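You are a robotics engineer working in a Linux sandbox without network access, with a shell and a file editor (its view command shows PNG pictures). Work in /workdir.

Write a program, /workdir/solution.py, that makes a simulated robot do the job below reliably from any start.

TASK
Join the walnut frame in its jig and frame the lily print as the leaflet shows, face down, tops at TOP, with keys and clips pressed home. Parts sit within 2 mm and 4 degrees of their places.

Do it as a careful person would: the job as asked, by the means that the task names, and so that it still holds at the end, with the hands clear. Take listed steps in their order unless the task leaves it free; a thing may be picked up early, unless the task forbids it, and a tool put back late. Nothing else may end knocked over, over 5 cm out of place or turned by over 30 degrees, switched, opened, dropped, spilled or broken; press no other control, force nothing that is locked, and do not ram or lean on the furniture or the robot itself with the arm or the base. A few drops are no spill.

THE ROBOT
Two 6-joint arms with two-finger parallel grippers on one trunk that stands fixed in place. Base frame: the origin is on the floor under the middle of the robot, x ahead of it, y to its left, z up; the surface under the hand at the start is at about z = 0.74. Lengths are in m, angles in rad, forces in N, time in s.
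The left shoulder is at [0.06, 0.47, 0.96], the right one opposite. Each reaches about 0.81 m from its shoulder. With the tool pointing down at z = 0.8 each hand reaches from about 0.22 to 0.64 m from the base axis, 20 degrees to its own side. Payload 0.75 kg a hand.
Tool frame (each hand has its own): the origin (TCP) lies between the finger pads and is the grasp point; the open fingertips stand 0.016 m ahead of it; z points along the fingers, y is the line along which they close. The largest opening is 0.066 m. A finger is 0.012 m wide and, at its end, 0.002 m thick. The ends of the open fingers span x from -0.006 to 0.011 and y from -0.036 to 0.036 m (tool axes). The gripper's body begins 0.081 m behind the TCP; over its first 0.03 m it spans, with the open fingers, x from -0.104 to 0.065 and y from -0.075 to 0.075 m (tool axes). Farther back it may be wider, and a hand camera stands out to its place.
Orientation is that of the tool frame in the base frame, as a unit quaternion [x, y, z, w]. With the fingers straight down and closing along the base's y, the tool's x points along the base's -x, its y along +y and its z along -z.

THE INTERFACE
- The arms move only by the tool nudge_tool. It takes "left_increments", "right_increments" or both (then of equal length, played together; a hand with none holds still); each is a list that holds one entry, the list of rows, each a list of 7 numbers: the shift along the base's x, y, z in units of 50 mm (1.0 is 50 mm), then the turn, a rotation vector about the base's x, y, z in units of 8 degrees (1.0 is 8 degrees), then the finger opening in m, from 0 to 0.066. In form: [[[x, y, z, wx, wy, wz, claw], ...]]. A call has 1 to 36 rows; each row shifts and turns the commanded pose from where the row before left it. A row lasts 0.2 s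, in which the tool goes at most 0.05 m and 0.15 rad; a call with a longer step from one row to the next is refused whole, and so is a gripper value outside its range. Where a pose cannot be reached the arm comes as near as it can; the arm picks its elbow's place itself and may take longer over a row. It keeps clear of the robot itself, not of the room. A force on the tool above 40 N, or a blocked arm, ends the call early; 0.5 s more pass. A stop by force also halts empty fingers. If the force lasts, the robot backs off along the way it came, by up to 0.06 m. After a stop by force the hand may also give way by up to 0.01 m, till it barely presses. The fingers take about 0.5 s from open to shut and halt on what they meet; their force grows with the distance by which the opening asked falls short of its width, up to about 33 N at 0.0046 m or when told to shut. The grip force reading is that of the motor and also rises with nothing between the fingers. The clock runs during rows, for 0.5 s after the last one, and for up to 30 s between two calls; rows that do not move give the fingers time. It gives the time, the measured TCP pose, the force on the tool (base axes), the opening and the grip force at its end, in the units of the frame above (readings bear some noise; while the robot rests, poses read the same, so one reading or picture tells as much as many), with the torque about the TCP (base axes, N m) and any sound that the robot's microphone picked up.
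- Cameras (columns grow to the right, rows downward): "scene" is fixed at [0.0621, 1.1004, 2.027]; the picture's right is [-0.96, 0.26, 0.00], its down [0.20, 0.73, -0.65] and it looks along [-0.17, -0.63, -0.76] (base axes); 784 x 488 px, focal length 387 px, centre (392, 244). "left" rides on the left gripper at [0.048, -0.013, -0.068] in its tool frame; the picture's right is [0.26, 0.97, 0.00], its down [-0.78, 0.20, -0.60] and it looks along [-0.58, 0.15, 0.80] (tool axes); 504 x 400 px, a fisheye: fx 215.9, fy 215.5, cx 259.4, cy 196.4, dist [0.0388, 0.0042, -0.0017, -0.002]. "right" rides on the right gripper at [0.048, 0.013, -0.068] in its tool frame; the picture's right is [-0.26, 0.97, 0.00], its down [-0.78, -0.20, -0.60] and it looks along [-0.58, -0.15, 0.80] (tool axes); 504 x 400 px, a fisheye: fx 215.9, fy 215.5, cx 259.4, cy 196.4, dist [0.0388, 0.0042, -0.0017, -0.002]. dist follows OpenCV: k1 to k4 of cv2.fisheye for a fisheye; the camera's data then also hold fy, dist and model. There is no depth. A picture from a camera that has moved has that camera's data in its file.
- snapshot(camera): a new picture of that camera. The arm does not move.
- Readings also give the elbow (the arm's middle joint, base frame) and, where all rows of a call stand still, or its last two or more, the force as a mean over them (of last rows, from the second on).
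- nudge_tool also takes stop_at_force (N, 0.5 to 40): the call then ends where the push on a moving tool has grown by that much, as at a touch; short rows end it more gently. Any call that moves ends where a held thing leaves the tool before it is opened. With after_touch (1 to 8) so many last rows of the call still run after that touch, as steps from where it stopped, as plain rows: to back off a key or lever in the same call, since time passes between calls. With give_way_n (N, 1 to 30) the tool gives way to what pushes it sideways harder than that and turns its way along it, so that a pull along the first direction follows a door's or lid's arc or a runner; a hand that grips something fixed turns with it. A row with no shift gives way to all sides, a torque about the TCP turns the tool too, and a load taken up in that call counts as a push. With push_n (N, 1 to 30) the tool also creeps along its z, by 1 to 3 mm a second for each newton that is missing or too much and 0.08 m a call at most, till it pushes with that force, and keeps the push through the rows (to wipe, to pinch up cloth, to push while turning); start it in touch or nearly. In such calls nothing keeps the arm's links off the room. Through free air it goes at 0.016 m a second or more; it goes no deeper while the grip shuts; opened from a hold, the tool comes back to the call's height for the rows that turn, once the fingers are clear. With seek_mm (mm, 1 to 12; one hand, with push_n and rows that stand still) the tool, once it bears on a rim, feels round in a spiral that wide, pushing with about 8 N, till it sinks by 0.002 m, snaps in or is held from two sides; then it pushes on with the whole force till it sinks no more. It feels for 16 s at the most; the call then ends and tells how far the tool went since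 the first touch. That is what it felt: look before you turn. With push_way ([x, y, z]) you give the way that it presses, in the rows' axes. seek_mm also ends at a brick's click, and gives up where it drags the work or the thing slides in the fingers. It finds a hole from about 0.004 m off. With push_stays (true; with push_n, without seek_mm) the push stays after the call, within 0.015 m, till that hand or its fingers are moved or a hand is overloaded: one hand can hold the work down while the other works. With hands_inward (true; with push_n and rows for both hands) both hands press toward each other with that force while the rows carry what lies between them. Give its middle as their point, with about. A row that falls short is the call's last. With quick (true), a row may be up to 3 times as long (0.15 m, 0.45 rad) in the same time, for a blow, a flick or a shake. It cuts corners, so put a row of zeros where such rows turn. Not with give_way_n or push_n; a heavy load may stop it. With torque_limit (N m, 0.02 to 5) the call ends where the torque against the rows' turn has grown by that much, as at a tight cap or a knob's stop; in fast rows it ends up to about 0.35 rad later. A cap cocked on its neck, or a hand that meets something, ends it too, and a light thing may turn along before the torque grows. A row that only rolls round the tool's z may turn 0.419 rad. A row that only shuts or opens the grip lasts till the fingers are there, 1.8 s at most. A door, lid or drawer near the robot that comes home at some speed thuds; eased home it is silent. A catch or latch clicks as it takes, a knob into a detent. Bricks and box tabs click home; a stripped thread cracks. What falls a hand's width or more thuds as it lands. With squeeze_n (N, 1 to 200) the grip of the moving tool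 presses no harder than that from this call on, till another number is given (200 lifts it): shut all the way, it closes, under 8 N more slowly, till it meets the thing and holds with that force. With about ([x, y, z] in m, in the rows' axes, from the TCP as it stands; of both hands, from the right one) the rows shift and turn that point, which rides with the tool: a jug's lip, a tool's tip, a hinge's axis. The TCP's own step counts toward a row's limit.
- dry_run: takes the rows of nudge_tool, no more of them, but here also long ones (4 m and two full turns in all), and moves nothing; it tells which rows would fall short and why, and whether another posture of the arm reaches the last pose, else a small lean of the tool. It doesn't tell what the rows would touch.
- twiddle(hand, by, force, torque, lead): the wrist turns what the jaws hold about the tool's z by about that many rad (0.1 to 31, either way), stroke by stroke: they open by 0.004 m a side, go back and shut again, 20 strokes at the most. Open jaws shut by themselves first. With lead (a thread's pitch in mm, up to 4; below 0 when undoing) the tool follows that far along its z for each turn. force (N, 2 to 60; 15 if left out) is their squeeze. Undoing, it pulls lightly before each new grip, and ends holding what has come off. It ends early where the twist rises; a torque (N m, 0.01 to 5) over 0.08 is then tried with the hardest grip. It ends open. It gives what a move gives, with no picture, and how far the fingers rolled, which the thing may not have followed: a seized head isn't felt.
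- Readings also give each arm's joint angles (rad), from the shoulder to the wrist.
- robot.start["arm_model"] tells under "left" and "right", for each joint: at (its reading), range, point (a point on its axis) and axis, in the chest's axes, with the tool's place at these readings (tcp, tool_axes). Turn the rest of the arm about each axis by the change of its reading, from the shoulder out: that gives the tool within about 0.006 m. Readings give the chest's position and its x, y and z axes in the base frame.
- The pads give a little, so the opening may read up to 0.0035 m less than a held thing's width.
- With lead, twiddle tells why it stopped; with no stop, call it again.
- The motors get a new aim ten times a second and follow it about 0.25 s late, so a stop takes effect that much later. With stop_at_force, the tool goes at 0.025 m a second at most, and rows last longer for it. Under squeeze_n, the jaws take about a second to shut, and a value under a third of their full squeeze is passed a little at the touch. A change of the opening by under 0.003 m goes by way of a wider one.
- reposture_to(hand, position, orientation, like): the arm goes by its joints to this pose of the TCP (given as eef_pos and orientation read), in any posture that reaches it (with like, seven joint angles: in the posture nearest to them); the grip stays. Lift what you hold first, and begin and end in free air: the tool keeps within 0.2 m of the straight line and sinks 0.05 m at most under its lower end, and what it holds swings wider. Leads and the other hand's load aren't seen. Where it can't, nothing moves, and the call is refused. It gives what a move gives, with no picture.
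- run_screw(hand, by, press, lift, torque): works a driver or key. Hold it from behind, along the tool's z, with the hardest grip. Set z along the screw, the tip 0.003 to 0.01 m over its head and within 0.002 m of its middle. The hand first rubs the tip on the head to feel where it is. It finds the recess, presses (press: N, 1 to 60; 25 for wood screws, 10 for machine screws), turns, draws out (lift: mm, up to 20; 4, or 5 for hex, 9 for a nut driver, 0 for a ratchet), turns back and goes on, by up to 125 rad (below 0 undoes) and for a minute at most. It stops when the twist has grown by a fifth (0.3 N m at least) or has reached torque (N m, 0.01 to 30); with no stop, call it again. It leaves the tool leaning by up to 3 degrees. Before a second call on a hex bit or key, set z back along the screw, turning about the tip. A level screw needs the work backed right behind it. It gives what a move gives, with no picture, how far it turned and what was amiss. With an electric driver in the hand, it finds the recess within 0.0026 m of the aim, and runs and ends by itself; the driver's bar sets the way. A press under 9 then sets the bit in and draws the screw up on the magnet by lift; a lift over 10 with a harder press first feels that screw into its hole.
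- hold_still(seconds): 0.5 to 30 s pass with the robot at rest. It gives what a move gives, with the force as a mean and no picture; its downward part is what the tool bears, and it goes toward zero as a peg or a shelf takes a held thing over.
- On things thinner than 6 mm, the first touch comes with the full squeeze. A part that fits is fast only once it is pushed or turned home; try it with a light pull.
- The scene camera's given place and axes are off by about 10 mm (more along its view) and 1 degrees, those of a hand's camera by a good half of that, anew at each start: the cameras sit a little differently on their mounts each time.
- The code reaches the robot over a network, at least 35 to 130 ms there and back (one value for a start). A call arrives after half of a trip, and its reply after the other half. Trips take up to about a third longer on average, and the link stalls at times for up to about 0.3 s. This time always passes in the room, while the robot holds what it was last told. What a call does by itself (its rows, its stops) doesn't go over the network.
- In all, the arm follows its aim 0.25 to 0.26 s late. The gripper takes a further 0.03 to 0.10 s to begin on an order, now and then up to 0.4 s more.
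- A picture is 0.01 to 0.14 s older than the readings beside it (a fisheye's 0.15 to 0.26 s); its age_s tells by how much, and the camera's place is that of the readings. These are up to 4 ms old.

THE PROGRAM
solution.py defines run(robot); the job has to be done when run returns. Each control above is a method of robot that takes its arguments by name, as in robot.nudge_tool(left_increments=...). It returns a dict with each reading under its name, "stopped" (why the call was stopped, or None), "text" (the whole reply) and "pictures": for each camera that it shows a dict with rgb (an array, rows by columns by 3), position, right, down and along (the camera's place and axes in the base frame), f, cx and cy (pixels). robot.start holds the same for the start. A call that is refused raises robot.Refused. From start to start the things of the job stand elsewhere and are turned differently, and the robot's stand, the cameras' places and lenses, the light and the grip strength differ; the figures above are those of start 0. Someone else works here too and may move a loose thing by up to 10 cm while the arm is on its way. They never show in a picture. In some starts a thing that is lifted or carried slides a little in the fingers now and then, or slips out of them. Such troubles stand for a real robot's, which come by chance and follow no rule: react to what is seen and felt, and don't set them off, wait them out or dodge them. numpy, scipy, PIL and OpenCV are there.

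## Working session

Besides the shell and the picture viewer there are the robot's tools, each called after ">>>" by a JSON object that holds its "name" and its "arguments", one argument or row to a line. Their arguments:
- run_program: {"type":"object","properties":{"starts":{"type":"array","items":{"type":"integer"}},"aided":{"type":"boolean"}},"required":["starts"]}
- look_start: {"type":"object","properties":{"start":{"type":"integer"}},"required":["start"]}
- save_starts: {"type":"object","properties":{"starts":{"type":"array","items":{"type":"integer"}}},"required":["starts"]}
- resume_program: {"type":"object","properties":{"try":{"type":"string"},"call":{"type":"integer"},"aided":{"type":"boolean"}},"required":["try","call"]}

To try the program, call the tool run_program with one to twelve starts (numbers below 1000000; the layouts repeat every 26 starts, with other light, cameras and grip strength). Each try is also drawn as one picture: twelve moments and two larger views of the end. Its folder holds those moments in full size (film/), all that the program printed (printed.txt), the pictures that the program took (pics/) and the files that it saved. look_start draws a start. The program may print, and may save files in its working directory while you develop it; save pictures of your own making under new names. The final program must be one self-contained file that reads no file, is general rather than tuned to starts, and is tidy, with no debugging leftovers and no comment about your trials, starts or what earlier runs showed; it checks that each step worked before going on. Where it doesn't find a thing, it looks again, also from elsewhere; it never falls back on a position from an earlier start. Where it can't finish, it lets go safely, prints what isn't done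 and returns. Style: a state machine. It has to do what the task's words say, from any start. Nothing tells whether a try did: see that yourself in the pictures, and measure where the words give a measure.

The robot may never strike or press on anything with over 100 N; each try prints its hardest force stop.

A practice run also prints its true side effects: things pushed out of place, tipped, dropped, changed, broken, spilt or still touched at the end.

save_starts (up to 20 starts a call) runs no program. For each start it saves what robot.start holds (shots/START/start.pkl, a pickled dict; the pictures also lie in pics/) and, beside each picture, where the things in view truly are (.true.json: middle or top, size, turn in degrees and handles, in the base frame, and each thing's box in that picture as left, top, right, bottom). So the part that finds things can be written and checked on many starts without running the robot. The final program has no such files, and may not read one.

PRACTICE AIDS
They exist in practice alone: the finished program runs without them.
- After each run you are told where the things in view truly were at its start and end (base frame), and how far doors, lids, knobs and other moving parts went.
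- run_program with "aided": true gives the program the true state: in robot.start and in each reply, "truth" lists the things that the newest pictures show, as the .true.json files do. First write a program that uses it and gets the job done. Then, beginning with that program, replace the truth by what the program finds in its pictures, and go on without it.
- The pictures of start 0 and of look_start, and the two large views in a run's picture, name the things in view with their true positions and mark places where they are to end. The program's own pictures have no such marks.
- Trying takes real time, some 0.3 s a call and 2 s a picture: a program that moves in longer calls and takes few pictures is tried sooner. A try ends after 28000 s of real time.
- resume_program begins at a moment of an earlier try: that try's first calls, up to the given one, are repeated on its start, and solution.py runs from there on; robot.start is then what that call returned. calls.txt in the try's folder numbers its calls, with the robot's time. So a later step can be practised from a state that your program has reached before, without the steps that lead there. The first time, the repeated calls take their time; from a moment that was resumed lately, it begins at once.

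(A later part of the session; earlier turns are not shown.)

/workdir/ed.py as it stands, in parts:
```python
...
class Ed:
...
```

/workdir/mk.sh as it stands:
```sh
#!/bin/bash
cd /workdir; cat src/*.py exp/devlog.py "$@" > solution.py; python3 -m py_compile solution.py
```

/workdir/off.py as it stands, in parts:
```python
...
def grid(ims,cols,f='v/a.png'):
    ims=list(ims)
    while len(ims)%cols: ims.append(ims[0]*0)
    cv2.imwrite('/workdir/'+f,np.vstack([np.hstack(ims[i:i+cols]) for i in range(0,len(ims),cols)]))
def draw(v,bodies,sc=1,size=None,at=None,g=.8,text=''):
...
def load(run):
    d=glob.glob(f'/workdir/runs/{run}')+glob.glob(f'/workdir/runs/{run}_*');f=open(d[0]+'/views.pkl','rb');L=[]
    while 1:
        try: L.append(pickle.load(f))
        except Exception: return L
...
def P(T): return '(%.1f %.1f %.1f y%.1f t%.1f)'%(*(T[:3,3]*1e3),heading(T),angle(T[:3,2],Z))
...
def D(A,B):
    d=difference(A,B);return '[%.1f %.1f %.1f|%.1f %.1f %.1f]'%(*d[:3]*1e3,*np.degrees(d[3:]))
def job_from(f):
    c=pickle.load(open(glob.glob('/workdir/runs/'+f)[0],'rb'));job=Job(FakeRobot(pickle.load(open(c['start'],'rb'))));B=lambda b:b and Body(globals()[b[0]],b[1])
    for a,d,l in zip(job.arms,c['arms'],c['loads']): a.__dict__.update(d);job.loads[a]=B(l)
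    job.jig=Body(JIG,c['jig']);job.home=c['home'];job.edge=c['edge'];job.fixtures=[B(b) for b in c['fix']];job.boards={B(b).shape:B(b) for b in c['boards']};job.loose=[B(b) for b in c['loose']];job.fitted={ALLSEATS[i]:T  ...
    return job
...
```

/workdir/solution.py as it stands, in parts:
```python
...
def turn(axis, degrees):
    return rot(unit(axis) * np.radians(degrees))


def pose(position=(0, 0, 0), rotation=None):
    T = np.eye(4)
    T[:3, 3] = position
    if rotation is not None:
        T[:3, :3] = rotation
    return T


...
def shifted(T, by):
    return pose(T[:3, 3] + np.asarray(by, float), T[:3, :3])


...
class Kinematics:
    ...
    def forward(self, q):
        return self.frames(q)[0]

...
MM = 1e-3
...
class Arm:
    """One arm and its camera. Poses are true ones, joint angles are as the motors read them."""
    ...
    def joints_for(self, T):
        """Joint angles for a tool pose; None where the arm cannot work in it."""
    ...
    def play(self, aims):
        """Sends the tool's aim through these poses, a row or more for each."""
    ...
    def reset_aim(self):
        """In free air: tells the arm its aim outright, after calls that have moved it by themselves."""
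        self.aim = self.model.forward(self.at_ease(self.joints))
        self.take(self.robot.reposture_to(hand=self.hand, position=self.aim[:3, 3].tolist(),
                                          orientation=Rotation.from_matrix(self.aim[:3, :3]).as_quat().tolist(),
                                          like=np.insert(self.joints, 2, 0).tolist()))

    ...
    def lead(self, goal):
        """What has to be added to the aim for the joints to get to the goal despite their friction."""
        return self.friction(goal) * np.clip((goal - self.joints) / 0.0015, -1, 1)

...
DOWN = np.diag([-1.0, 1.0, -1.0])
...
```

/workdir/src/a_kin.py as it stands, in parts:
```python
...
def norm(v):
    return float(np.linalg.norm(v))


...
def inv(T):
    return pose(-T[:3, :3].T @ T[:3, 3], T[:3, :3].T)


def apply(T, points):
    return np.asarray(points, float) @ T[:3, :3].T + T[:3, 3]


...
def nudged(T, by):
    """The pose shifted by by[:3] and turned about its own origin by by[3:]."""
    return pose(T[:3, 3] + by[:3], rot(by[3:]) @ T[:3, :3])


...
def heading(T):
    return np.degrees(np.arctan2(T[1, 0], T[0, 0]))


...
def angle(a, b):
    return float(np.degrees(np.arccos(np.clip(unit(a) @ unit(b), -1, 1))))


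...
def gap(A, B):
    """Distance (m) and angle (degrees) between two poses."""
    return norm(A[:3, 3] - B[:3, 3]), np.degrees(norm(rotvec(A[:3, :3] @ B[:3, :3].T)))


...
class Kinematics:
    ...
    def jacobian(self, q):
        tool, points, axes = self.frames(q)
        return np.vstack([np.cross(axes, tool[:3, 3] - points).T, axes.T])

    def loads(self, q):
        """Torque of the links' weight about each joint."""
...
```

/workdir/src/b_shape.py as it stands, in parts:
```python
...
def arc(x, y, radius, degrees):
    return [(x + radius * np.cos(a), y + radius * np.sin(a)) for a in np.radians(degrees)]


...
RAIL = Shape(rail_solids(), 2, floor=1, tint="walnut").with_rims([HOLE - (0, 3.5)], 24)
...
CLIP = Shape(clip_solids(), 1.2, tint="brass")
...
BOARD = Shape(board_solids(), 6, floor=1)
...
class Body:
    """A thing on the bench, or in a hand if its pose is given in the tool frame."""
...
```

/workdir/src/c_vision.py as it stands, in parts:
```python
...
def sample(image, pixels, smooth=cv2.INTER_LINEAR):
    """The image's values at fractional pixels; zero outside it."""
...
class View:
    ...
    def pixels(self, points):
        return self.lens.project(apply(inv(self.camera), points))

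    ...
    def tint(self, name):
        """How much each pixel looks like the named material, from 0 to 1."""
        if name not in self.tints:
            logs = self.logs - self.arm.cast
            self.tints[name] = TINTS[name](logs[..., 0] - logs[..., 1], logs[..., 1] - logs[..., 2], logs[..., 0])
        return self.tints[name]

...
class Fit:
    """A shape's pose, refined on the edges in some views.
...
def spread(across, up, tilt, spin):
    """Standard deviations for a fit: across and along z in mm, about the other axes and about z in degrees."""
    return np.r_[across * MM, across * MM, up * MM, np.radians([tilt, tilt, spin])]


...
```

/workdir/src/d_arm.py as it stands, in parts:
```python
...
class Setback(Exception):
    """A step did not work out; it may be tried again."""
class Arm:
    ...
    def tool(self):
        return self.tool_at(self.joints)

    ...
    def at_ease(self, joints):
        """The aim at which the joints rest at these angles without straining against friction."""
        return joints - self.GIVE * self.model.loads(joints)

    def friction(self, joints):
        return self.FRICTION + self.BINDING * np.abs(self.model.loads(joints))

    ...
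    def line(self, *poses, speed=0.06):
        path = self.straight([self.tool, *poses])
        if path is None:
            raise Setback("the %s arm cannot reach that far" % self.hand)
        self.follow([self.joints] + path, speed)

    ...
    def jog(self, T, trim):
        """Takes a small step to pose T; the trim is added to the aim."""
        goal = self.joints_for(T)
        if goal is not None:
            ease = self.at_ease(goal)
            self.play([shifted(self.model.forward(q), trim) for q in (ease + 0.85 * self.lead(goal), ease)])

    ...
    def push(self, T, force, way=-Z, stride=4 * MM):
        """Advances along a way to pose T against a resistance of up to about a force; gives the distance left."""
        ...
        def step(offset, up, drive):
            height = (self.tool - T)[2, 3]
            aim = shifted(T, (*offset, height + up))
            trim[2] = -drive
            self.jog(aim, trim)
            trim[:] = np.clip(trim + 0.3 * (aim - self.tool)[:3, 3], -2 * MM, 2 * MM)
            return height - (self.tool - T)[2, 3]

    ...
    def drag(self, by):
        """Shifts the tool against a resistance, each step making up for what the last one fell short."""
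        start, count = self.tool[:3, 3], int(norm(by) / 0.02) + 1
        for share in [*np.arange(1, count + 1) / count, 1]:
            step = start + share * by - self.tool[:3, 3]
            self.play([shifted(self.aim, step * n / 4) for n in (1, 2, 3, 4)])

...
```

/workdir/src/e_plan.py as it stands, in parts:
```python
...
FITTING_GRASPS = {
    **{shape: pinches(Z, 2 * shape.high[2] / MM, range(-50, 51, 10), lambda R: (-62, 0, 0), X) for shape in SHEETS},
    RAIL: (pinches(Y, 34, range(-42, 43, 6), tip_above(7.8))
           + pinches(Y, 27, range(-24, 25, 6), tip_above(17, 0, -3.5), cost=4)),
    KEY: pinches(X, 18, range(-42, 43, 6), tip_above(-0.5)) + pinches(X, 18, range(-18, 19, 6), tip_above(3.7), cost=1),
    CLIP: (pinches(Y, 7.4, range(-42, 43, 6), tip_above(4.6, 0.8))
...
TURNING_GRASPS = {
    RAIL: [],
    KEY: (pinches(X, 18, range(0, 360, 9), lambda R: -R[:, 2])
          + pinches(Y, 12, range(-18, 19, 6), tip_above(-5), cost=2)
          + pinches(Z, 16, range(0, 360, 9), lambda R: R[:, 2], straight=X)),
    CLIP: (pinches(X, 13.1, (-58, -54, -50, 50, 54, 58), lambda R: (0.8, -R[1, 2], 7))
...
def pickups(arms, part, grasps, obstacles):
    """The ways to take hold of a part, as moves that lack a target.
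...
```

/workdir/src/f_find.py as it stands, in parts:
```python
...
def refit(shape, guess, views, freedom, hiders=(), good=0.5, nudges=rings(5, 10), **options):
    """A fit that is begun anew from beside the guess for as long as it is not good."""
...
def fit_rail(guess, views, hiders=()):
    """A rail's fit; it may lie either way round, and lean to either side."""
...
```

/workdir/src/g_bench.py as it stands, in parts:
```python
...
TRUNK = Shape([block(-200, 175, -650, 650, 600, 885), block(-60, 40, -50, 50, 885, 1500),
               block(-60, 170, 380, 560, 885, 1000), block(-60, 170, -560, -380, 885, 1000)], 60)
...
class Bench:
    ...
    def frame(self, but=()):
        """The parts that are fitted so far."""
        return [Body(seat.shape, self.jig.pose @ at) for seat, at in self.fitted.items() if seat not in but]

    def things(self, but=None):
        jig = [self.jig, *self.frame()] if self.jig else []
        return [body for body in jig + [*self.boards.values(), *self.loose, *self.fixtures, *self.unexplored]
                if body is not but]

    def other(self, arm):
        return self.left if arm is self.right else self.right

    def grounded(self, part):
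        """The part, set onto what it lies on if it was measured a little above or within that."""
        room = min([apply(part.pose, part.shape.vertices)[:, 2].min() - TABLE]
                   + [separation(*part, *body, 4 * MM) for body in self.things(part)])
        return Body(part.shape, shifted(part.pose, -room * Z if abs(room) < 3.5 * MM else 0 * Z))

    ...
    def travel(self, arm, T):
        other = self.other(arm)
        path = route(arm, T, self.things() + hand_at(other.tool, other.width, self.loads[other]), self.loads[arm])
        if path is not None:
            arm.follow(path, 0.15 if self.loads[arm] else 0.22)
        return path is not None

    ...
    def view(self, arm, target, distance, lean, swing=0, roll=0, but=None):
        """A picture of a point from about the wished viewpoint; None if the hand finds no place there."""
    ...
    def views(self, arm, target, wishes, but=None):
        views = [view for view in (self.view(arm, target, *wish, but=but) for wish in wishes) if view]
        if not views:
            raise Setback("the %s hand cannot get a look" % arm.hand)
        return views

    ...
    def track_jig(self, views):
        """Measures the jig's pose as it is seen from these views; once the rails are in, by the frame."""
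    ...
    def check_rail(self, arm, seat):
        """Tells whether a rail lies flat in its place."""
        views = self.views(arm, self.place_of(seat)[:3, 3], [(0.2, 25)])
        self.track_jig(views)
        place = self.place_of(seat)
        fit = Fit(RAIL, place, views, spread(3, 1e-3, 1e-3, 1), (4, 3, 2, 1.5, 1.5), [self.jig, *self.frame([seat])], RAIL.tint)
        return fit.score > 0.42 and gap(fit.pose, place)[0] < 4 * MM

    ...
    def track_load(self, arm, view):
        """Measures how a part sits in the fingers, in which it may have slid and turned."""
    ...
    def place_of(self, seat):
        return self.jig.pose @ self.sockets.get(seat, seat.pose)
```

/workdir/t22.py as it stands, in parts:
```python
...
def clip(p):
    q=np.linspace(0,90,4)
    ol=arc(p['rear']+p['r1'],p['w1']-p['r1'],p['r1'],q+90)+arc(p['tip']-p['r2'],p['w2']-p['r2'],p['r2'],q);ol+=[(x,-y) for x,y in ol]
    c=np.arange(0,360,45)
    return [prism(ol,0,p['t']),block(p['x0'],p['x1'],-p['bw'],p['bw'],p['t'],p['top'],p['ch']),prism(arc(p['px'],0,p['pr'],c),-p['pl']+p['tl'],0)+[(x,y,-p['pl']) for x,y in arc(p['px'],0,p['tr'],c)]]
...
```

View /workdir/v/a.png

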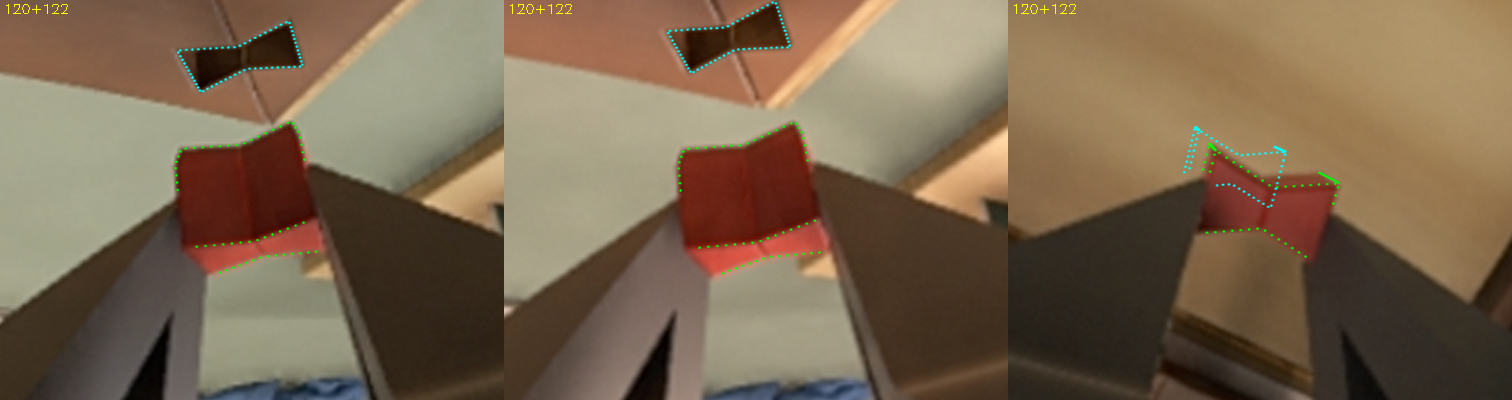

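```bash
cd /workdir; export OMP_NUM_THREADS=1; cat > t52.py <<'E'
from off import *
def plays(run):
    f=open('runs/%s/plays.pkl'%run,'rb');L=[]
    try:
        while 1: L.append(pickle.load(f))
    except EOFError: return L
R=[]
for s in (1,2,11,13):
    run='029_start%d'%s;feel={int(l.split()[1]) for l in open('runs/%s/res.txt'%run) if l.startswith('feel')}
    for e in plays(run):
        if e['who'][0]=='jog':
            a=off._A[e['hand']] if 0 else sys.modules['off']._A[e['hand']];ease=a.at_ease(e['q0']);ld=a.model.loads(e['q0'])
            if any(x is None for x in e['aims']): continue
            for j in (0,1,2): R.append((s,e['c'] in feel,j,abs(ld[j]),(e['aims'][1]-ease)[j]*1e3,(e['aims'][2]-ease)[j]*1e3,(e['q']-e['q0'])[j]*1e3,a.friction(e['q0'])[j]*1e3,e['hand']=='left'))
R=np.array(R,float)
im=np.full((500,1500,3),255,np.uint8)
for j in (0,1,2):
    r=R[R[:,2]==j];x0=250+500*j
    for k in range(-40,41,10): cv2.line(im,(x0+k*6,0),(x0+k*6,500),(225,)*3 if k else (0,)*3)
    for k in range(-10,11,5): cv2.line(im,(x0-240,250-k*20),(x0+240,250-k*20),(225,)*3 if k else (0,)*3)
    hi=np.percentile(r[:,7],65);print(j,np.percentile(r[:,7],[5,65,95]))
    for q in r: cv2.circle(im,(int(x0+np.clip(q[4],-41,41)*6),int(250-np.clip(q[6],-12,12)*20)),1 if q[1] else 2,((0,140,255) if q[1] else (0,0,200)) if q[7]>hi else ((0,180,0) if q[1] else (200,0,0)),-1)
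cv2.imwrite('v/a.png',im)
E
python3 t52.py
```

```text
0 [2. 2. 2.]
1 [14.52 17.59 17.64]
2 [7.17 8.6  8.65]
```

View /workdir/v/a.png

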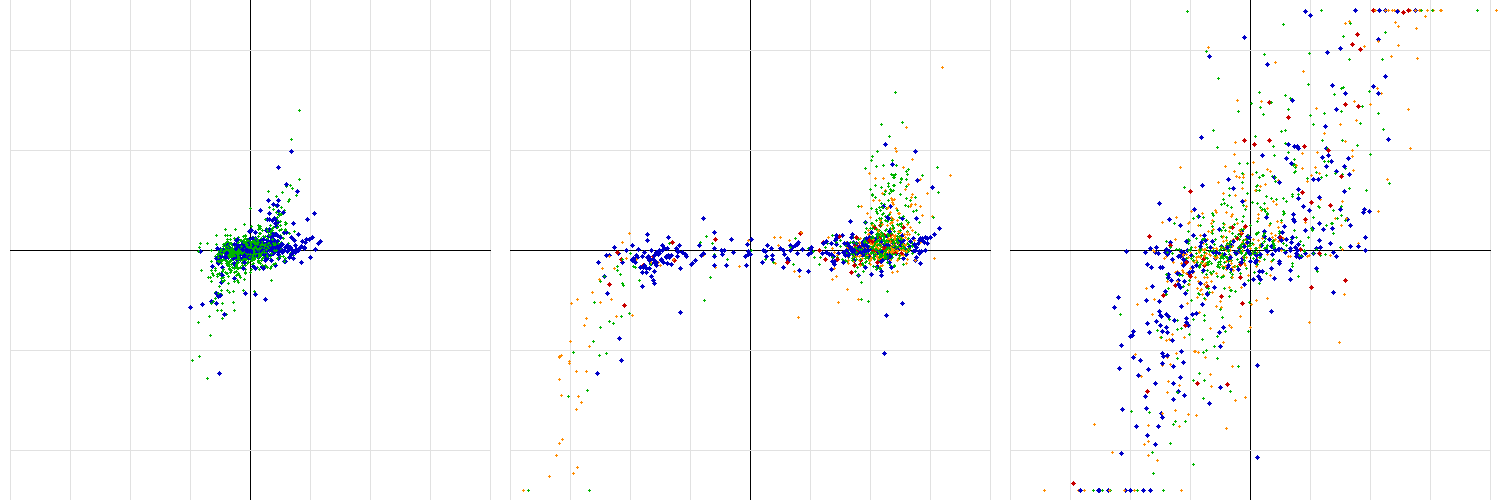

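```bash
cd /workdir; export OMP_NUM_THREADS=1; sed -n '2,6p' t52.py >> off.py; cat > t52.py <<'E'
from off import *
import off
R=[]
for d in sorted(glob.glob('runs/028_*')):
    for e in plays(d[5:]):
        if e['who'][0]=='settle':
            a=off._A[e['hand']];ease=a.at_ease(e['q0'])
            if any(x is None for x in e['aims']): continue
            for j in range(6): R.append((len(e['aims']),j,(e['aims'][1]-ease)[j]*1e3,(e['aims'][-1]-ease)[j]*1e3,(e['q']-e['q0'])[j]*1e3,a.friction(e['q0'])[j]*1e3))
R=np.array(R);print(Counter(R[:,0]))
def show(R):
  for j in range(5):
    r=R[(R[:,1]==j)&(abs(R[:,4])<14)];o=[]
    for sg in(1,-1):
        q=r[r[:,2]*sg>0];best=min((np.abs(g*np.maximum(sg*q[:,2]-k*q[:,5],0)-sg*q[:,4]).mean(),k,g) for k in np.arange(0,3,.05) for g in np.arange(.3,1.6,.1));o.append('n%d err %.1f dead %.2f gain %.1f'%(len(q),*best))
    print(j,o)
show(R)
# residuals of slow lines: how far the shoulder and elbow stop short
for d in sorted(glob.glob('runs/029_*'))[:6]:
    o=[]
    for j in(1,2):
      for sg in(1,-1):
        v=[(off._A[e['hand']].at_ease(e['q'])-e['aims'][-1])[j]*sg*1e3 for e in plays(d[5:]) if e['who']==['follow','_f'] and e['hand']=='right' and all(x is not None for x in e['aims'][-5:]) and (e['aims'][-2]-e['aims'][-1])[j]*sg>.006]
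        o.append('%.1f±%.1f'%(np.median(v),np.median(np.abs(v-np.median(v)))*1.5))
    print(d[9:],o)
E
python3 t52.py
```

```text
Counter({np.float64(3.0): 2052})
0 ['n245 err 0.5 dead 2.95 gain 0.3', 'n97 err 0.5 dead 1.90 gain 0.6']
1 ['n250 err 0.7 dead 2.40 gain 1.4', 'n92 err 0.4 dead 1.05 gain 0.3']
2 ['n128 err 2.2 dead 0.80 gain 0.5', 'n204 err 2.1 dead 1.15 gain 0.6']
3 ['n199 err 1.0 dead 2.10 gain 1.5', 'n143 err 1.1 dead 1.55 gain 0.8']
4 ['n122 err 2.5 dead 0.00 gain 0.4', 'n215 err 2.8 dead 2.75 gain 0.3']
start0 ['0.4±3.0', '1.2±2.4', '2.5±3.1', '0.1±5.2']
start1 ['-0.2±2.1', '0.7±1.9', '2.7±3.7', '1.6±4.0']
start11 ['-0.8±3.3', '0.3±2.7', '2.3±5.2', '0.2±4.9']
start13 ['0.2±2.6', '0.2±2.1', '1.7±3.4', '0.8±4.6']
start2 ['-0.8±2.7', '-0.1±2.9', '1.3±3.4', '2.8±4.3']
start20 ['-0.5±3.2', '1.6±2.8', '3.1±4.4', '-0.5±3.8']
```

```bash
cd /workdir; cat > exp/e13.py <<'E'

def run(robot):
    a=Arm(robot,'right');b=Arm(robot,'left');a.reset_aim();b.reset_aim();rng=np.random.default_rng(1);out=[]
    b.line(pose((.3,.44,1.03),DOWN),speed=.2)
    for p,lean in(((.35,-.15,.86),0),((.53,.02,.85),36)):
        T0=pose(p,turn(Z,45)@turn(Y,-lean)@DOWN);a.line(T0,speed=.2)
        for i in range(20):
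            for rows,k in((1,1.35),(2,1.),(2,1.2),(3,1.)):
                T=shifted(T0,rng.uniform(-1,1,3)*(2,2,3)*MM);g=a.joints_for(T);e=a.at_ease(g);q0=a.joints;ld=a.lead(g)
                a.play([a.model.forward(e+k*ld)]*rows+[a.model.forward(e)]);out.append((lean,rows,k,q0,g,a.joints,ld,a.friction(g),(a.tool-T)[:3,3]))
    pickle.dump(out,open('jog.pkl','wb'))
E
cp solution.py /tmp/sol_keep.py; ./mk.sh exp/e13.py
```

```text
(no output)
```

>>> {"name": "run_program", "arguments": {
  "starts": [2,13],
  "aided": true
}}

```text
start 2: the program ran to its end; ended at 203 s after 165 calls; force stops 0; side effects: none; picture: runs/030_start2/film.png
truly, at the start (base frame, m): mitred rail middle [0.526, -0.293, 0.763], turned 162.0 degrees; mitred rail middle [0.536, -0.372, 0.763], turned -3.0 degrees; mitred rail middle [0.533, -0.432, 0.763], turned -3.0 degrees; mitred rail middle [0.553, -0.543, 0.758], turned -172.0 degrees; acrylic pane middle [0.554, 0.256, 0.831], turned -92.0 degrees; lily pond print middle [0.617, 0.254, 0.831], turned -92.0 degrees; hardboard back middle [0.684, 0.252, 0.831], turned -92.0 degrees; dovetail key middle [0.344, 0.373, 0.748], turned 148.0 degrees; retaining clip middle [0.504, 0.38, 0.747], turned -141.0 degrees; dovetail key middle [0.375, 0.285, 0.746], turned -83.0 degrees; retaining clip middle [0.487, 0.283, 0.761], turned -92.0 degrees; dovetail key middle [0.375, 0.224, 0.746], turned 81.0 degrees; retaining clip middle [0.485, 0.233, 0.761], turned -92.0 degrees; dovetail key middle [0.428, 0.15, 0.759], turned 99.0 degrees; retaining clip middle [0.514, 0.194, 0.761], turned 42.0 degrees; sheet board middle [0.553, 0.256, 0.756], turned -92.0 degrees
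truly, at the end (base frame, m): mitred rail middle [0.526, -0.293, 0.763], turned 162.0 degrees; mitred rail middle [0.536, -0.372, 0.763], turned -3.0 degrees; mitred rail middle [0.533, -0.432, 0.763], turned -3.0 degrees; mitred rail middle [0.553, -0.543, 0.758], turned -172.0 degrees; acrylic pane middle [0.554, 0.256, 0.831], turned -92.0 degrees; lily pond print middle [0.617, 0.254, 0.831], turned -92.0 degrees; hardboard back middle [0.684, 0.252, 0.831], turned -92.0 degrees; dovetail key middle [0.344, 0.373, 0.748], turned 148.0 degrees; retaining clip middle [0.504, 0.38, 0.747], turned -141.0 degrees; dovetail key middle [0.375, 0.285, 0.746], turned -83.0 degrees; retaining clip middle [0.487, 0.283, 0.761], turned -92.0 degrees; dovetail key middle [0.375, 0.224, 0.746], turned 81.0 degrees; retaining clip middle [0.485, 0.233, 0.761], turned -92.0 degrees; dovetail key middle [0.428, 0.15, 0.759], turned 99.0 degrees; retaining clip middle [0.514, 0.194, 0.761], turned 42.0 degrees; squaring jig middle [0.55, -0.066, 0.755], turned -90.0 degrees

start 13: the program ran to its end; ended at 196 s after 165 calls; force stops 0; side effects: none; picture: runs/030_start13/film.png
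truly, at the start (base frame, m): mitred rail middle [0.441, -0.281, 0.763], turned -1.0 degrees; mitred rail middle [0.611, -0.329, 0.763], turned 9.0 degrees; mitred rail middle [0.498, -0.406, 0.763], turned 8.0 degrees; mitred rail middle [0.558, -0.521, 0.76], turned -38.0 degrees; acrylic pane middle [0.503, 0.25, 0.831], turned -87.0 degrees; lily pond print middle [0.566, 0.254, 0.831], turned -87.0 degrees; hardboard back middle [0.633, 0.257, 0.831], turned -87.0 degrees; dovetail key middle [0.344, 0.405, 0.748], turned 50.0 degrees; retaining clip middle [0.412, 0.419, 0.745], turned -145.0 degrees; dovetail key middle [0.375, 0.268, 0.759], turned -42.0 degrees; retaining clip middle [0.459, 0.297, 0.761], turned 124.0 degrees; dovetail key middle [0.378, 0.218, 0.759], turned -42.0 degrees; retaining clip middle [0.472, 0.21, 0.756], turned -20.0 degrees; dovetail key middle [0.34, 0.133, 0.748], turned 26.0 degrees; retaining clip middle [0.48, 0.163, 0.758], turned -154.0 degrees; sheet board middle [0.501, 0.25, 0.756], turned -87.0 degrees
truly, at the end (base frame, m): mitred rail middle [0.441, -0.281, 0.763], turned -1.0 degrees; mitred rail middle [0.611, -0.329, 0.763], turned 9.0 degrees; mitred rail middle [0.498, -0.406, 0.763], turned 8.0 degrees; mitred rail middle [0.558, -0.521, 0.76], turned -38.0 degrees; acrylic pane middle [0.503, 0.25, 0.831], turned -87.0 degrees; lily pond print middle [0.566, 0.254, 0.831], turned -87.0 degrees; hardboard back middle [0.633, 0.257, 0.831], turned -87.0 degrees; dovetail key middle [0.344, 0.405, 0.748], turned 50.0 degrees; retaining clip middle [0.412, 0.419, 0.745], turned -145.0 degrees; dovetail key middle [0.375, 0.268, 0.759], turned -42.0 degrees; retaining clip middle [0.459, 0.297, 0.761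], turned 124.0 degrees; dovetail key middle [0.378, 0.218, 0.759], turned -42.0 degrees; retaining clip middle [0.472, 0.21, 0.756], turned -20.0 degrees; dovetail key middle [0.34, 0.133, 0.748], turned 26.0 degrees; retaining clip middle [0.48, 0.163, 0.758], turned -154.0 degrees; squaring jig middle [0.5, -0.066, 0.755], turned -90.0 degrees
```

```bash
cd /workdir; cat > t52.py <<'E'
from off import *
O=[(s,)+o for s in(2,13) for o in pickle.load(open('runs/030_start%d/jog.pkl'%s,'rb'))]
for rows,k in((1,1.35),(2,1.),(2,1.2),(3,1.)):
    S=[o for o in O if o[2:4]==(rows,k)]
    print(rows,k,'rms',[np.sqrt(np.mean([o[9]**2 for o in S if o[1]==l and o[0]==s],0))*1e3 for s in (2,13) for l in(0,36)])
for rows in(1,2,3):
  o_=[]
  for j in range(6):
    S=[o for o in O if o[2]==rows];p=np.array([(o[5]-o[4]+o[3]*o[7])[j] for o in S])*1e3;m=np.array([(o[6]-o[4])[j] for o in S])*1e3;f=np.array([o[8][j] for o in S])*1e3
    o_.append('e%.1f d%.2f o%.1f g%.1f'%min((np.abs(g*np.sign(p-c)*np.maximum(abs(p-c)-k*f,0)-m).mean(),k,c,g) for k in np.arange(0,3,.05) for c in np.arange(-4,4.1,.5) for g in np.arange(.3,1.4,.1)))
  print(rows,' | '.join(o_))
E
OMP_NUM_THREADS=1 python3 t52.py
```

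```text
1 1.35 rms [array([0.79, 0.69, 0.98]), array([0.97, 0.84, 2.6 ]), array([0.54, 0.77, 0.82]), array([1.01, 1.08, 2.51])]
2 1.0 rms [array([0.69, 0.7 , 0.67]), array([0.98, 1.04, 2.39]), array([0.69, 0.68, 0.72]), array([0.82, 0.61, 1.86])]
2 1.2 rms [array([0.69, 0.65, 1.05]), array([0.69, 1.03, 0.73]), array([0.67, 0.74, 1.27]), array([0.66, 0.94, 1.28])]
3 1.0 rms [array([0.6 , 0.62, 0.53]), array([0.64, 0.75, 1.22]), array([0.64, 0.66, 0.67]), array([0.58, 0.73, 2.08])]
1 e0.7 d2.10 o0.0 g1.0 | e1.3 d1.50 o-1.0 g0.8 | e3.5 d1.35 o0.0 g0.9 | e1.9 d1.40 o0.0 g1.0 | e2.8 d1.05 o-1.5 g0.9 | e2.3 d0.30 o1.0 g0.6
2 e0.9 d1.60 o0.0 g1.0 | e1.9 d1.00 o-0.5 g0.9 | e3.7 d0.90 o1.5 g0.9 | e1.9 d0.25 o1.0 g0.7 | e3.1 d0.60 o-2.5 g0.9 | e2.7 d0.10 o1.0 g0.7
3 e0.8 d1.30 o0.0 g1.0 | e1.9 d1.00 o-0.5 g0.9 | e3.7 d0.80 o2.0 g0.9 | e1.8 d0.05 o0.5 g0.7 | e3.1 d0.50 o-2.0 g0.9 | e2.5 d0.50 o0.5 g0.8
```

```bash
cd /workdir; export OMP_NUM_THREADS=1; sed -n '/^def key_solids/,/^$/p;/^def clip_solids/,/^$/p' src/b_shape.py; grep -h "held thing left" runs/0[12]*/log.txt | cut -c1-40; cat > t48.py <<'E'
from ed import *
with Ed('d_arm.py') as e:
    e.r("    ROW_TIME,","    STICKING = np.array([1.6, 1.1, 1, 0.8, 0.8, 0.8])        # times that lead start a joint from rest\n    ROW_TIME,")
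    e.r("return self.friction(goal) * np.clip","return self.STICKING * self.friction(goal) * np.clip")
    e.d('jog','''    def jog(self, T, trim, press=0):
        """Takes a small step to pose T, bearing down with a force on the way; the trim is added to the aim."""
        goal = self.joints_for(T)
        if goal is not None:
            ease = self.at_ease(goal)
            driven = ease + self.lead(goal) - press * self.GIVE * self.model.jacobian(goal)[2]
            self.play([shifted(self.model.forward(q), trim) for q in (driven, driven, ease)])
''')
    e.r("trim = np.clip(trim + 0.4 * error, -3 * MM, 3 * MM)","trim = np.clip(trim + 0.35 * error * (attempt > 0), -3 * MM, 3 * MM)")
    e.r('''        def step(offset, up, drive):
            height = (self.tool - T)[2, 3]
            aim = shifted(T, (*offset, height + up))
            trim[2] = -drive
            self.jog(aim, trim)
            trim[:] = np.clip(trim + 0.3 * (aim - self.tool)[:3, 3], -2 * MM, 2 * MM)
''','''        def step(offset, up, press):
            height = (self.tool - T)[2, 3]
            aim = shifted(T, (*offset, height + up))
            self.jog(aim, trim, press)
            trim[:2] = np.clip(trim[:2] + 0.25 * (aim - self.tool)[:2, 3], -1.5 * MM, 1.5 * MM)
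''')
    e.r("step(offset, 2 * MM, 0)","step(offset, 1.5 * MM, 0)")
    e.r("step(offset, -3 * MM, (1.5 + stalls) * MM) < 0.7 * MM","step(offset, -2 * MM, 0.5 + 1.2 * stalls) < 0.7 * MM")
with Ed('f_find.py') as e:
    e.d('fit_rail','''def fit_rail(guess, views):
    """A rail's fit; it may lie either way round, lean to either side, or have been tipped over."""
    found = []
    for rolls in ((0, -18, 18), (-90, 90, 180)):
        starts = [guess @ pose(RAIL.middle, turn(Z, spin) @ turn(X, roll)) @ pose(-RAIL.middle)
                  for spin in (0, 180) for roll in rolls]
        fits = [Fit(RAIL, T, views, spread(10, 10, 10, 5), (6, 4, 3, 2), tint=RAIL.tint, slack=MM) for T in starts]
        found += [Fit(RAIL, fit.pose, views, spread(10, 10, 10, 5), (3, 2, 1.5, 1.5), tint=RAIL.tint, slack=MM)
                  for fit in sorted(fits, key=lambda fit: -fit.score)[:3]]
        best = max(found, key=lambda fit: fit.score + 0.05 * fit.pose[2, 2])
        if not 0.3 < best.score < 0.66:
            break
    return best
''')
    e.r("for other in rails):","for other in rails + taken\n                                    if other.shape is RAIL):")
with Ed('g_bench.py') as e:
    e.r('''    def travel(self, arm, T):
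''','''    def travel(self, arm, T):
        self.check_hold(arm)
''')
    e.r('''    def nearer_arm(''','''    def check_hold(self, arm):
        if self.loads[arm] and arm.width < 0.3 * MM:
            self.loads[arm] = None
            self.lost.append(arm.tool[:3, 3])
            raise Setback("a part has slipped out of the fingers")

    def nearer_arm(''')
    e.r('''        load, axes = self.loads[arm], view.tool[:3, :3]
''','''        self.check_hold(arm)
        load, axes = self.loads[arm], view.tool[:3, :3]
''')
    e.r('''                            ((0, 0), (0, -0.15), (0, 0.15), (-0.15, 0), (0.15, 0)))
            fit = refit(RAIL, guess, [view], np.r_[5 * MM, 0.5 * MM, 3 * MM, np.radians([4, 12, 2])], good=0.8,
                        nudges=nudges[1:], axes=view.tool)
''','''                            ((0, 0), (0, -0.15), (0, 0.15)))
            fit = refit(RAIL, guess, [view], np.r_[5 * MM, 0.3 * MM, 3 * MM, np.radians([1, 12, 1])], good=0.8,
                        nudges=nudges[1:], axes=view.tool)
''')
    e.d('check_rail','''    def check_rail(self, arm, seat):
        """Tells whether a rail lies flat in its place, as seen from near or else from above the whole jig."""
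        jig = self.jig.pose
        for target, wish in ((self.place_of(seat)[:3, 3], (0.2, 25)), (self.jig.middle, (0.26, 25, 0, 35))):
            views, self.jig.pose = self.views(arm, target, [wish]), jig
            with suppress(Setback):
                self.track_jig(views)
            place = self.place_of(seat)
            fit = Fit(RAIL, place, views, spread(3, 1e-3, 1e-3, 1), (4, 3, 2, 1.5, 1.5), [self.jig, *self.frame([seat])], RAIL.tint)
            if fit.score > 0.42 and gap(fit.pose, place)[0] < 4 * MM:
                return True
        return False
''')
with Ed('h_job.py') as e:
    e.r("arm.drag((distance + 0.008) * X)","arm.push(shifted(T, (distance + 0.008) * X), 20, X, stride=0.015)")
    e.r("        along = 0\n","        along = across = 0\n")
    e.r("(along, -out, up)","(along, across - out, up)")
    e.r("-1.7, 1.7)\n","-1.7, 1.7)\n            across += 1.5 if ends.min() > 9.5 * MM else -1.5 if ends.min() > 4 * MM else 0\n")
with Ed('i_run.py') as e:
    e.r('''            if job.loads[arm] and arm.width < 0.3 * MM:
                job.loads[arm] = None
                job.lost.append(arm.tool[:3, 3])
''','''            job.check_hold(arm)
''')
with Ed('a_kin.py') as e:
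    e.r("from enum","from contextlib import suppress\nfrom enum")
E
PYTHONPATH=. python3 t48.py; cat > t49.py <<'E'
from off import *
for run,ids in(('029_start6',(50,)),):
  L=load(run);F=fits(run)
  for i in ids:
    f=F[i];v=view(L[f['views'][0]]);t=L[f['views'][0]]['truth'];t=t.get('things',t) if isinstance(t,dict) else t
    print([(x['centre'],x['yaw'],x['tilt']) for x in t if 'jig' in x['name'] or 'rail' in x['name'] and x['centre'][2]>.8],P(F[i+1]['pose']))
    print(apply(f['guess'],RAIL.middle)*1e3,P(f['guess']),apply(f['pose'],RAIL.middle)*1e3,P(f['pose']),v.width)
    job=job_from(run+'/ck_0.pkl');a=job.right;a.width=v.width;job.loads[a]=Body(RAIL,inv(v.tool)@f['guess']);job.track_load(a,v);T=v.tool@job.loads[a].pose;print(D(T,f['guess']))
    grid([draw(v,[(RAIL,x)],1) for x in(f['guess'],T)],2)
for run,ck in(('029_start1',14),('029_start11',14)):
    job=job_from(run+'/ck_%d.pkl'%ck);f=[f for f in fits(run) if f['who']=='small'][-1];p=[b for b in job.loose if b.shape is CLIP][0];p.pose=f['pose']
    ob=job.things(p);g=job.grounded(p);G=FITTING_GRASPS[CLIP]+TURNING_GRASPS[CLIP];H=list(pickups(job.arms,g,G,ob))
    print(P(p.pose),p.pose[2,:3],'%.1f'%(g.pose[2,3]*1e3),len(H),'free',[(round(h.grasp.width*1e3),round(angle((g.pose@h.approach)[:3,2],-Z))) for h in pickups(job.arms,g,G,[Body(TRUNK,pose(-X))])],P(inv(job.boards[BOARD].pose)@p.pose),(inv(job.boards[BOARD].pose)@p.pose)[:3,2])
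E
python3 t49.py
```

```text
def key_solids():
    """A bow tie along x, about its middle, with a lead-in at its foot."""
    return [prism([(0, 3), (0, -3), (s * 9, 6), (s * 9, -6)], -5, 8)
            + [(0, 2.1, -8), (0, -2.1, -8), (s * 8.2, 5, -8), (s * 8.2, -5, -8)] for s in (1, -1)]

def clip_solids():
    """Plate with its tongue toward +x, grip block and pin, about the pin's root."""
    quarter, ring = np.linspace(0, 90, 4), np.arange(0, 360, 45)
    half = arc(-3.5, 2.3, 3.4, quarter + 90) + arc(20, 1.2, 3.8, quarter)
    return [prism(half + [(x, -y) for x, y in half], 0, 2.1), block(-5.7, 7.4, -3.7, 3.7, 2.1, 11.1),
            prism(arc(0, 0, 2.5, ring), -4.6, 0) + [(x, y, -7) for x, y in arc(0, 0, 1.3, ring)]]

 205 c116 v39 TEXT stopped in row 8 (rig
 136 c72 v29 TEXT stopped (right hand): 
[([0.46, -0.015, 0.85], -90.0, 2), ([0.55, -0.016, 0.755], -90.0, 0)] (558.1 -6.4 740.0 y0.2 t0.0)
[467.22  -8.07 848.82] (467.2 -8.1 836.8 y-89.8 t0.1) [466.49 -15.81 852.18] (465.1 -15.9 840.3 y-90.2 t6.8) 0.0336
[-1.4 -6.6 2.6|-0.3 5.2 -0.5]
(482.6 373.7 748.6 y12.8 t124.8) [ 0.01 -0.82 -0.57] 750.1 0 free [(31, 35), (31, 26), (31, 17), (31, 8), (31, 1), (31, 10), (31, 19), (31, 28), (31, 37), (31, 35), (31, 26), (31, 17), (31, 8), (31, 1), (31, 10), (31, 19), (31, 28), (31, 37), (31, 46)] (-26.5 114.9 6.5 y11.9 t124.8) [-0.16  0.8  -0.57]
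(453.0 114.7 744.5 y130.3 t99.1) [-0.04 -0.99 -0.16] 746.0 0 free [(13, 49), (13, 45), (13, 41), (13, 41), (31, 9), (31, 2), (31, 9), (31, 18), (31, 9), (31, 2), (31, 9), (31, 18), (13, 49), (13, 45), (13, 41), (13, 41)] (-54.3 -135.7 3.4 y129.6 t99.1) [-0.76 -0.63 -0.16]
```

View /workdir/v/a.png

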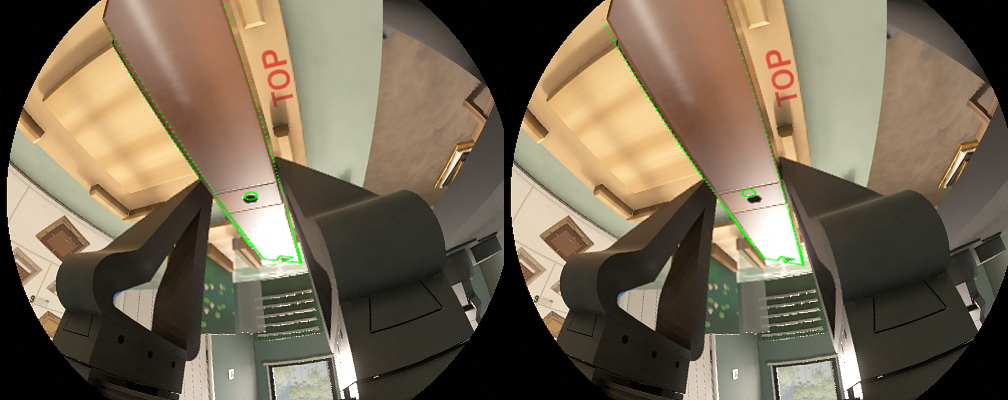

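```bash
cd /workdir; export OMP_NUM_THREADS=1; grep -n "stress=" src/*.py | cut -c1-160; cat >> off.py <<'E'
def things(e,w=''):
    t=e['truth'] or [];t=t.get('things',t) if isinstance(t,dict) else t
    return [x for x in t if w in x['name']]
E
cat > t53.py <<'E'
from off import *
C=[]
for d in sorted(glob.glob('runs/02[89]_*')):
    run=d[5:];L=load(run);F=fits(run)
    for i,f in enumerate(F[:-1]):
        if f['who']=='track_load' and f['shape']=='RAIL' and F[i-1]['who']=='pick' and F[i+1]['who']=='track_jig' and f['count']>200:
            e=L[f['views'][0]];J=things(e,'jig');R=[x for x in things(e,'rail') if x['centre'][2]>.8]
            if J and R: C.append((view(e),f['guess'],np.array(R[0]['centre'])+np.r_[F[i+1]['pose'][:2,3]-J[0]['centre'][:2],0],R[0]['yaw']+heading(F[i+1]['pose'])-J[0]['yaw'],R[0]['tilt']))
print(len(C))
hole=lambda p,T:1+5*(norm(apply(inv(T),p)[:,:2]-(0,-3.5*MM),axis=1)<6*MM)
def fit(v,g,fr,st,pen):
    ax=v.tool[:3,:3];best=None
    for (x,z),r in product(((0,0),(0,4),(-4,0),(4,2),(0,9),(-8,2),(8,2)),(0,-.15,.15)):
        G=nudged(g,np.r_[ax@(x,0,z)*MM,ax@(0,r,0)]);f=Fit(RAIL,G,[v],np.r_[np.array(fr[:3])*MM,np.radians(fr[3:])],(7,5,4,3,2,1.5,1.5),(),RAIL.tint,axes=v.tool,stress=(lambda p:hole(p,G)) if st else None)
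        m=f.score-pen*gap(f.pose,g)[0]
        if st>1: m+=.15*sample(v.tint('dark'),v.pixels(apply(f.pose,np.array([(x,y-3.5,24) for x,y in arc(0,0,1.7,range(0,360,45))])*MM))).mean()
        if best is None or m>best[0]: best=m,f
    return best[1].pose
V={'guess':None,'old':((5,.5,3,4,12,2),0,0),'stiff':((5,.3,3,.05,12,1),0,0),'stiffpen':((2,.3,1,.05,6,1),0,8),'hole':((2,.3,1,.05,6,1),1,8),'dark':((2,.3,1,.05,6,1),2,5)}
for name in sys.argv[1:]:
    E_=[]
    for v,g,c,yaw,tilt in C:
        T=g if V[name] is None else fit(v,g,*V[name]);E_.append(np.r_[T[:3,:3].T@(apply(T,RAIL.middle)-c)*1e3,(heading(T)-yaw+45)%90-45,angle(T[:3,2],Z)-tilt])
    E_=np.array(E_);print(name,'mean',E_.mean(0),'sd',E_.std(0),'max',abs(E_).max(0))
E
(timeout 500 python3 t53.py guess old stiff stiffpen > m1.txt & timeout 500 python3 t53.py hole dark > m2.txt; wait); cat m1.txt m2.txt
```

```text
src/c_vision.py:178:                 stress=None):Traceback (most recent call last):
  File "/workdir/t53.py", line 6, in <module>
    if f['who']=='track_load' and f['shape']=='RAIL' and F[i-1]['who']=='pick' and F[i+1]['who']=='track_jig' and f['count']>200:
                                                                                                                  ~^^^^^^^^^
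KeyError: 'count'
Traceback (most recent call last):
  File "/workdir/t53.py", line 6, in <module>
    if f['who']=='track_load' and f['shape']=='RAIL' and F[i-1]['who']=='pick' and F[i+1]['who']=='track_jig' and f['count']>200:
                                                                                                                  ~^^^^^^^^^
KeyError: 'count'
```

```bash
cd /workdir; export OMP_NUM_THREADS=1; sed -i "s/ and f\['count'\]>200//" t53.py; (timeout 500 python3 t53.py guess old stiff stiffpen > m1.txt & timeout 500 python3 t53.py hole dark > m2.txt; wait); cat m1.txt m2.txt; sed -n '/^def tints/,/^$/p;/^TINTS/,/^}/p' src/c_vision.py
```

```text
50
guess mean [ 0.83 -0.93 -1.06  0.07 -1.04] sd [1.48 0.94 1.83 0.44 0.78] max [3.97 3.2  9.89 1.2  3.78]
old mean [ 0.89 -0.8  -0.61 -0.    0.78] sd [2.36 0.97 0.95 0.44 1.56] max [11.29  3.08  2.62  1.04  4.99]
stiff mean [ 0.98 -0.9  -0.67 -0.01 -0.78] sd [1.67 0.93 0.95 0.43 0.77] max [5.92 3.15 3.53 1.13 3.82]
stiffpen mean [ 0.85 -0.93 -0.77  0.02 -0.81] sd [1.48 0.97 0.9  0.4  0.77] max [4.84 3.52 2.85 1.13 3.83]
50
TINTS = {
    "wood": lambda red, yellow, light: ramp(red, -0.17, -0.08),
    "bench": lambda red, yellow, light: ramp(red, -0.08, -0.17) * ramp(light, -1.3, -0.9),
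    "walnut": lambda red, yellow, light: (ramp(red - 0.7 * yellow - 0.05 * light, 0.07, 0.15) * ramp(red, -0.12, -0.02)
                                          * ramp(red - yellow, 0.55, 0.4) * ramp(light, -2.2, -1.7)),
    "dark": lambda red, yellow, light: ramp(light, -0.5, -2.5),
    "red": lambda red, yellow, light: ramp(red - 0.8 * yellow, 0.3, 0.48) * ramp(light, -2.2, -1.7),
    "brass": lambda red, yellow, light: (ramp(yellow - 1.3 * red, 0.1, 0.3) * ramp(yellow, 0, 0.15)
                                         * ramp(red, -0.25, -0.15) * ramp(light, -2.0, -1.4)),
}Traceback (most recent call last):
  File "/workdir/t53.py", line 23, in <module>
    T=g if V[name] is None else fit(v,g,*V[name]);E_.append(np.r_[T[:3,:3].T@(apply(T,RAIL.middle)-c)*1e3,(heading(T)-yaw+45)%90-45,angle(T[:3,2],Z)-tilt])
                                ~~~^^^^^^^^^^^^^^
  File "/workdir/t53.py", line 14, in fit
    G=nudged(g,np.r_[ax@(x,0,z)*MM,ax@(0,r,0)]);f=Fit(RAIL,G,[v],np.r_[np.array(fr[:3])*MM,np.radians(fr[3:])],(7,5,4,3,2,1.5,1.5),(),RAIL.tint,axes=v.tool,stress=(lambda p:hole(p,G)) if st else None)
                                                  ~~~^^^^^^^^^^^^^^^^^^^^^^^^^^^^^^^^^^^^^^^^^^^^^^^^^^^^^^^^^^^^^^^^^^^^^^^^^^^^^^^^^^^^^^^^^^^^^^^^^^^^^^^^^^^^^^^^^^^^^^^^^^^^^^^^^^^^^^^^^^^^^^^^^^^
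  File "/workdir/src/c_vision.py", line 185, in __init__
    parts = [self.measure(shape, view, drift, reach, hiders, tint, stress) for view, drift in zip(views, drifts)]
             ~~~~~~~~~~~~^^^^^^^^^^^^^^^^^^^^^^^^^^^^^^^^^^^^^^^^^^^^^^^^^
  File "/workdir/src/c_vision.py", line 210, in measure
    weights = np.minimum(strength / 8, 1) * (1 if stress is None else stress(points))
                                                                      ~~~~~~^^^^^^^^
  File "/workdir/t53.py", line 14, in <lambda>
    G=nudged(g,np.r_[ax@(x,0,z)*MM,ax@(0,r,0)]);f=Fit(RAIL,G,[v],np.r_[np.array(fr[:3])*MM,np.radians(fr[3:])],(7,5,4,3,2,1.5,1.5),(),RAIL.tint,axes=v.tool,stress=(lambda p:hole(p,G)) if st else None)
                                                                                                                                                                             ~~~~^^^^^
  File "/workdir/t53.py", line 10, in <lambda>
    hole=lambda p,T:1+5*(norm(apply(inv(T),p)[:,:2]-(0,-3.5*MM),axis=1)<6*MM)
                         ~~~~^^^^^^^^^^^^^^^^^^^^^^^^^^^^^^^^^^^^^^^^^^
TypeError: norm() got an unexpected keyword argument 'axis'
```

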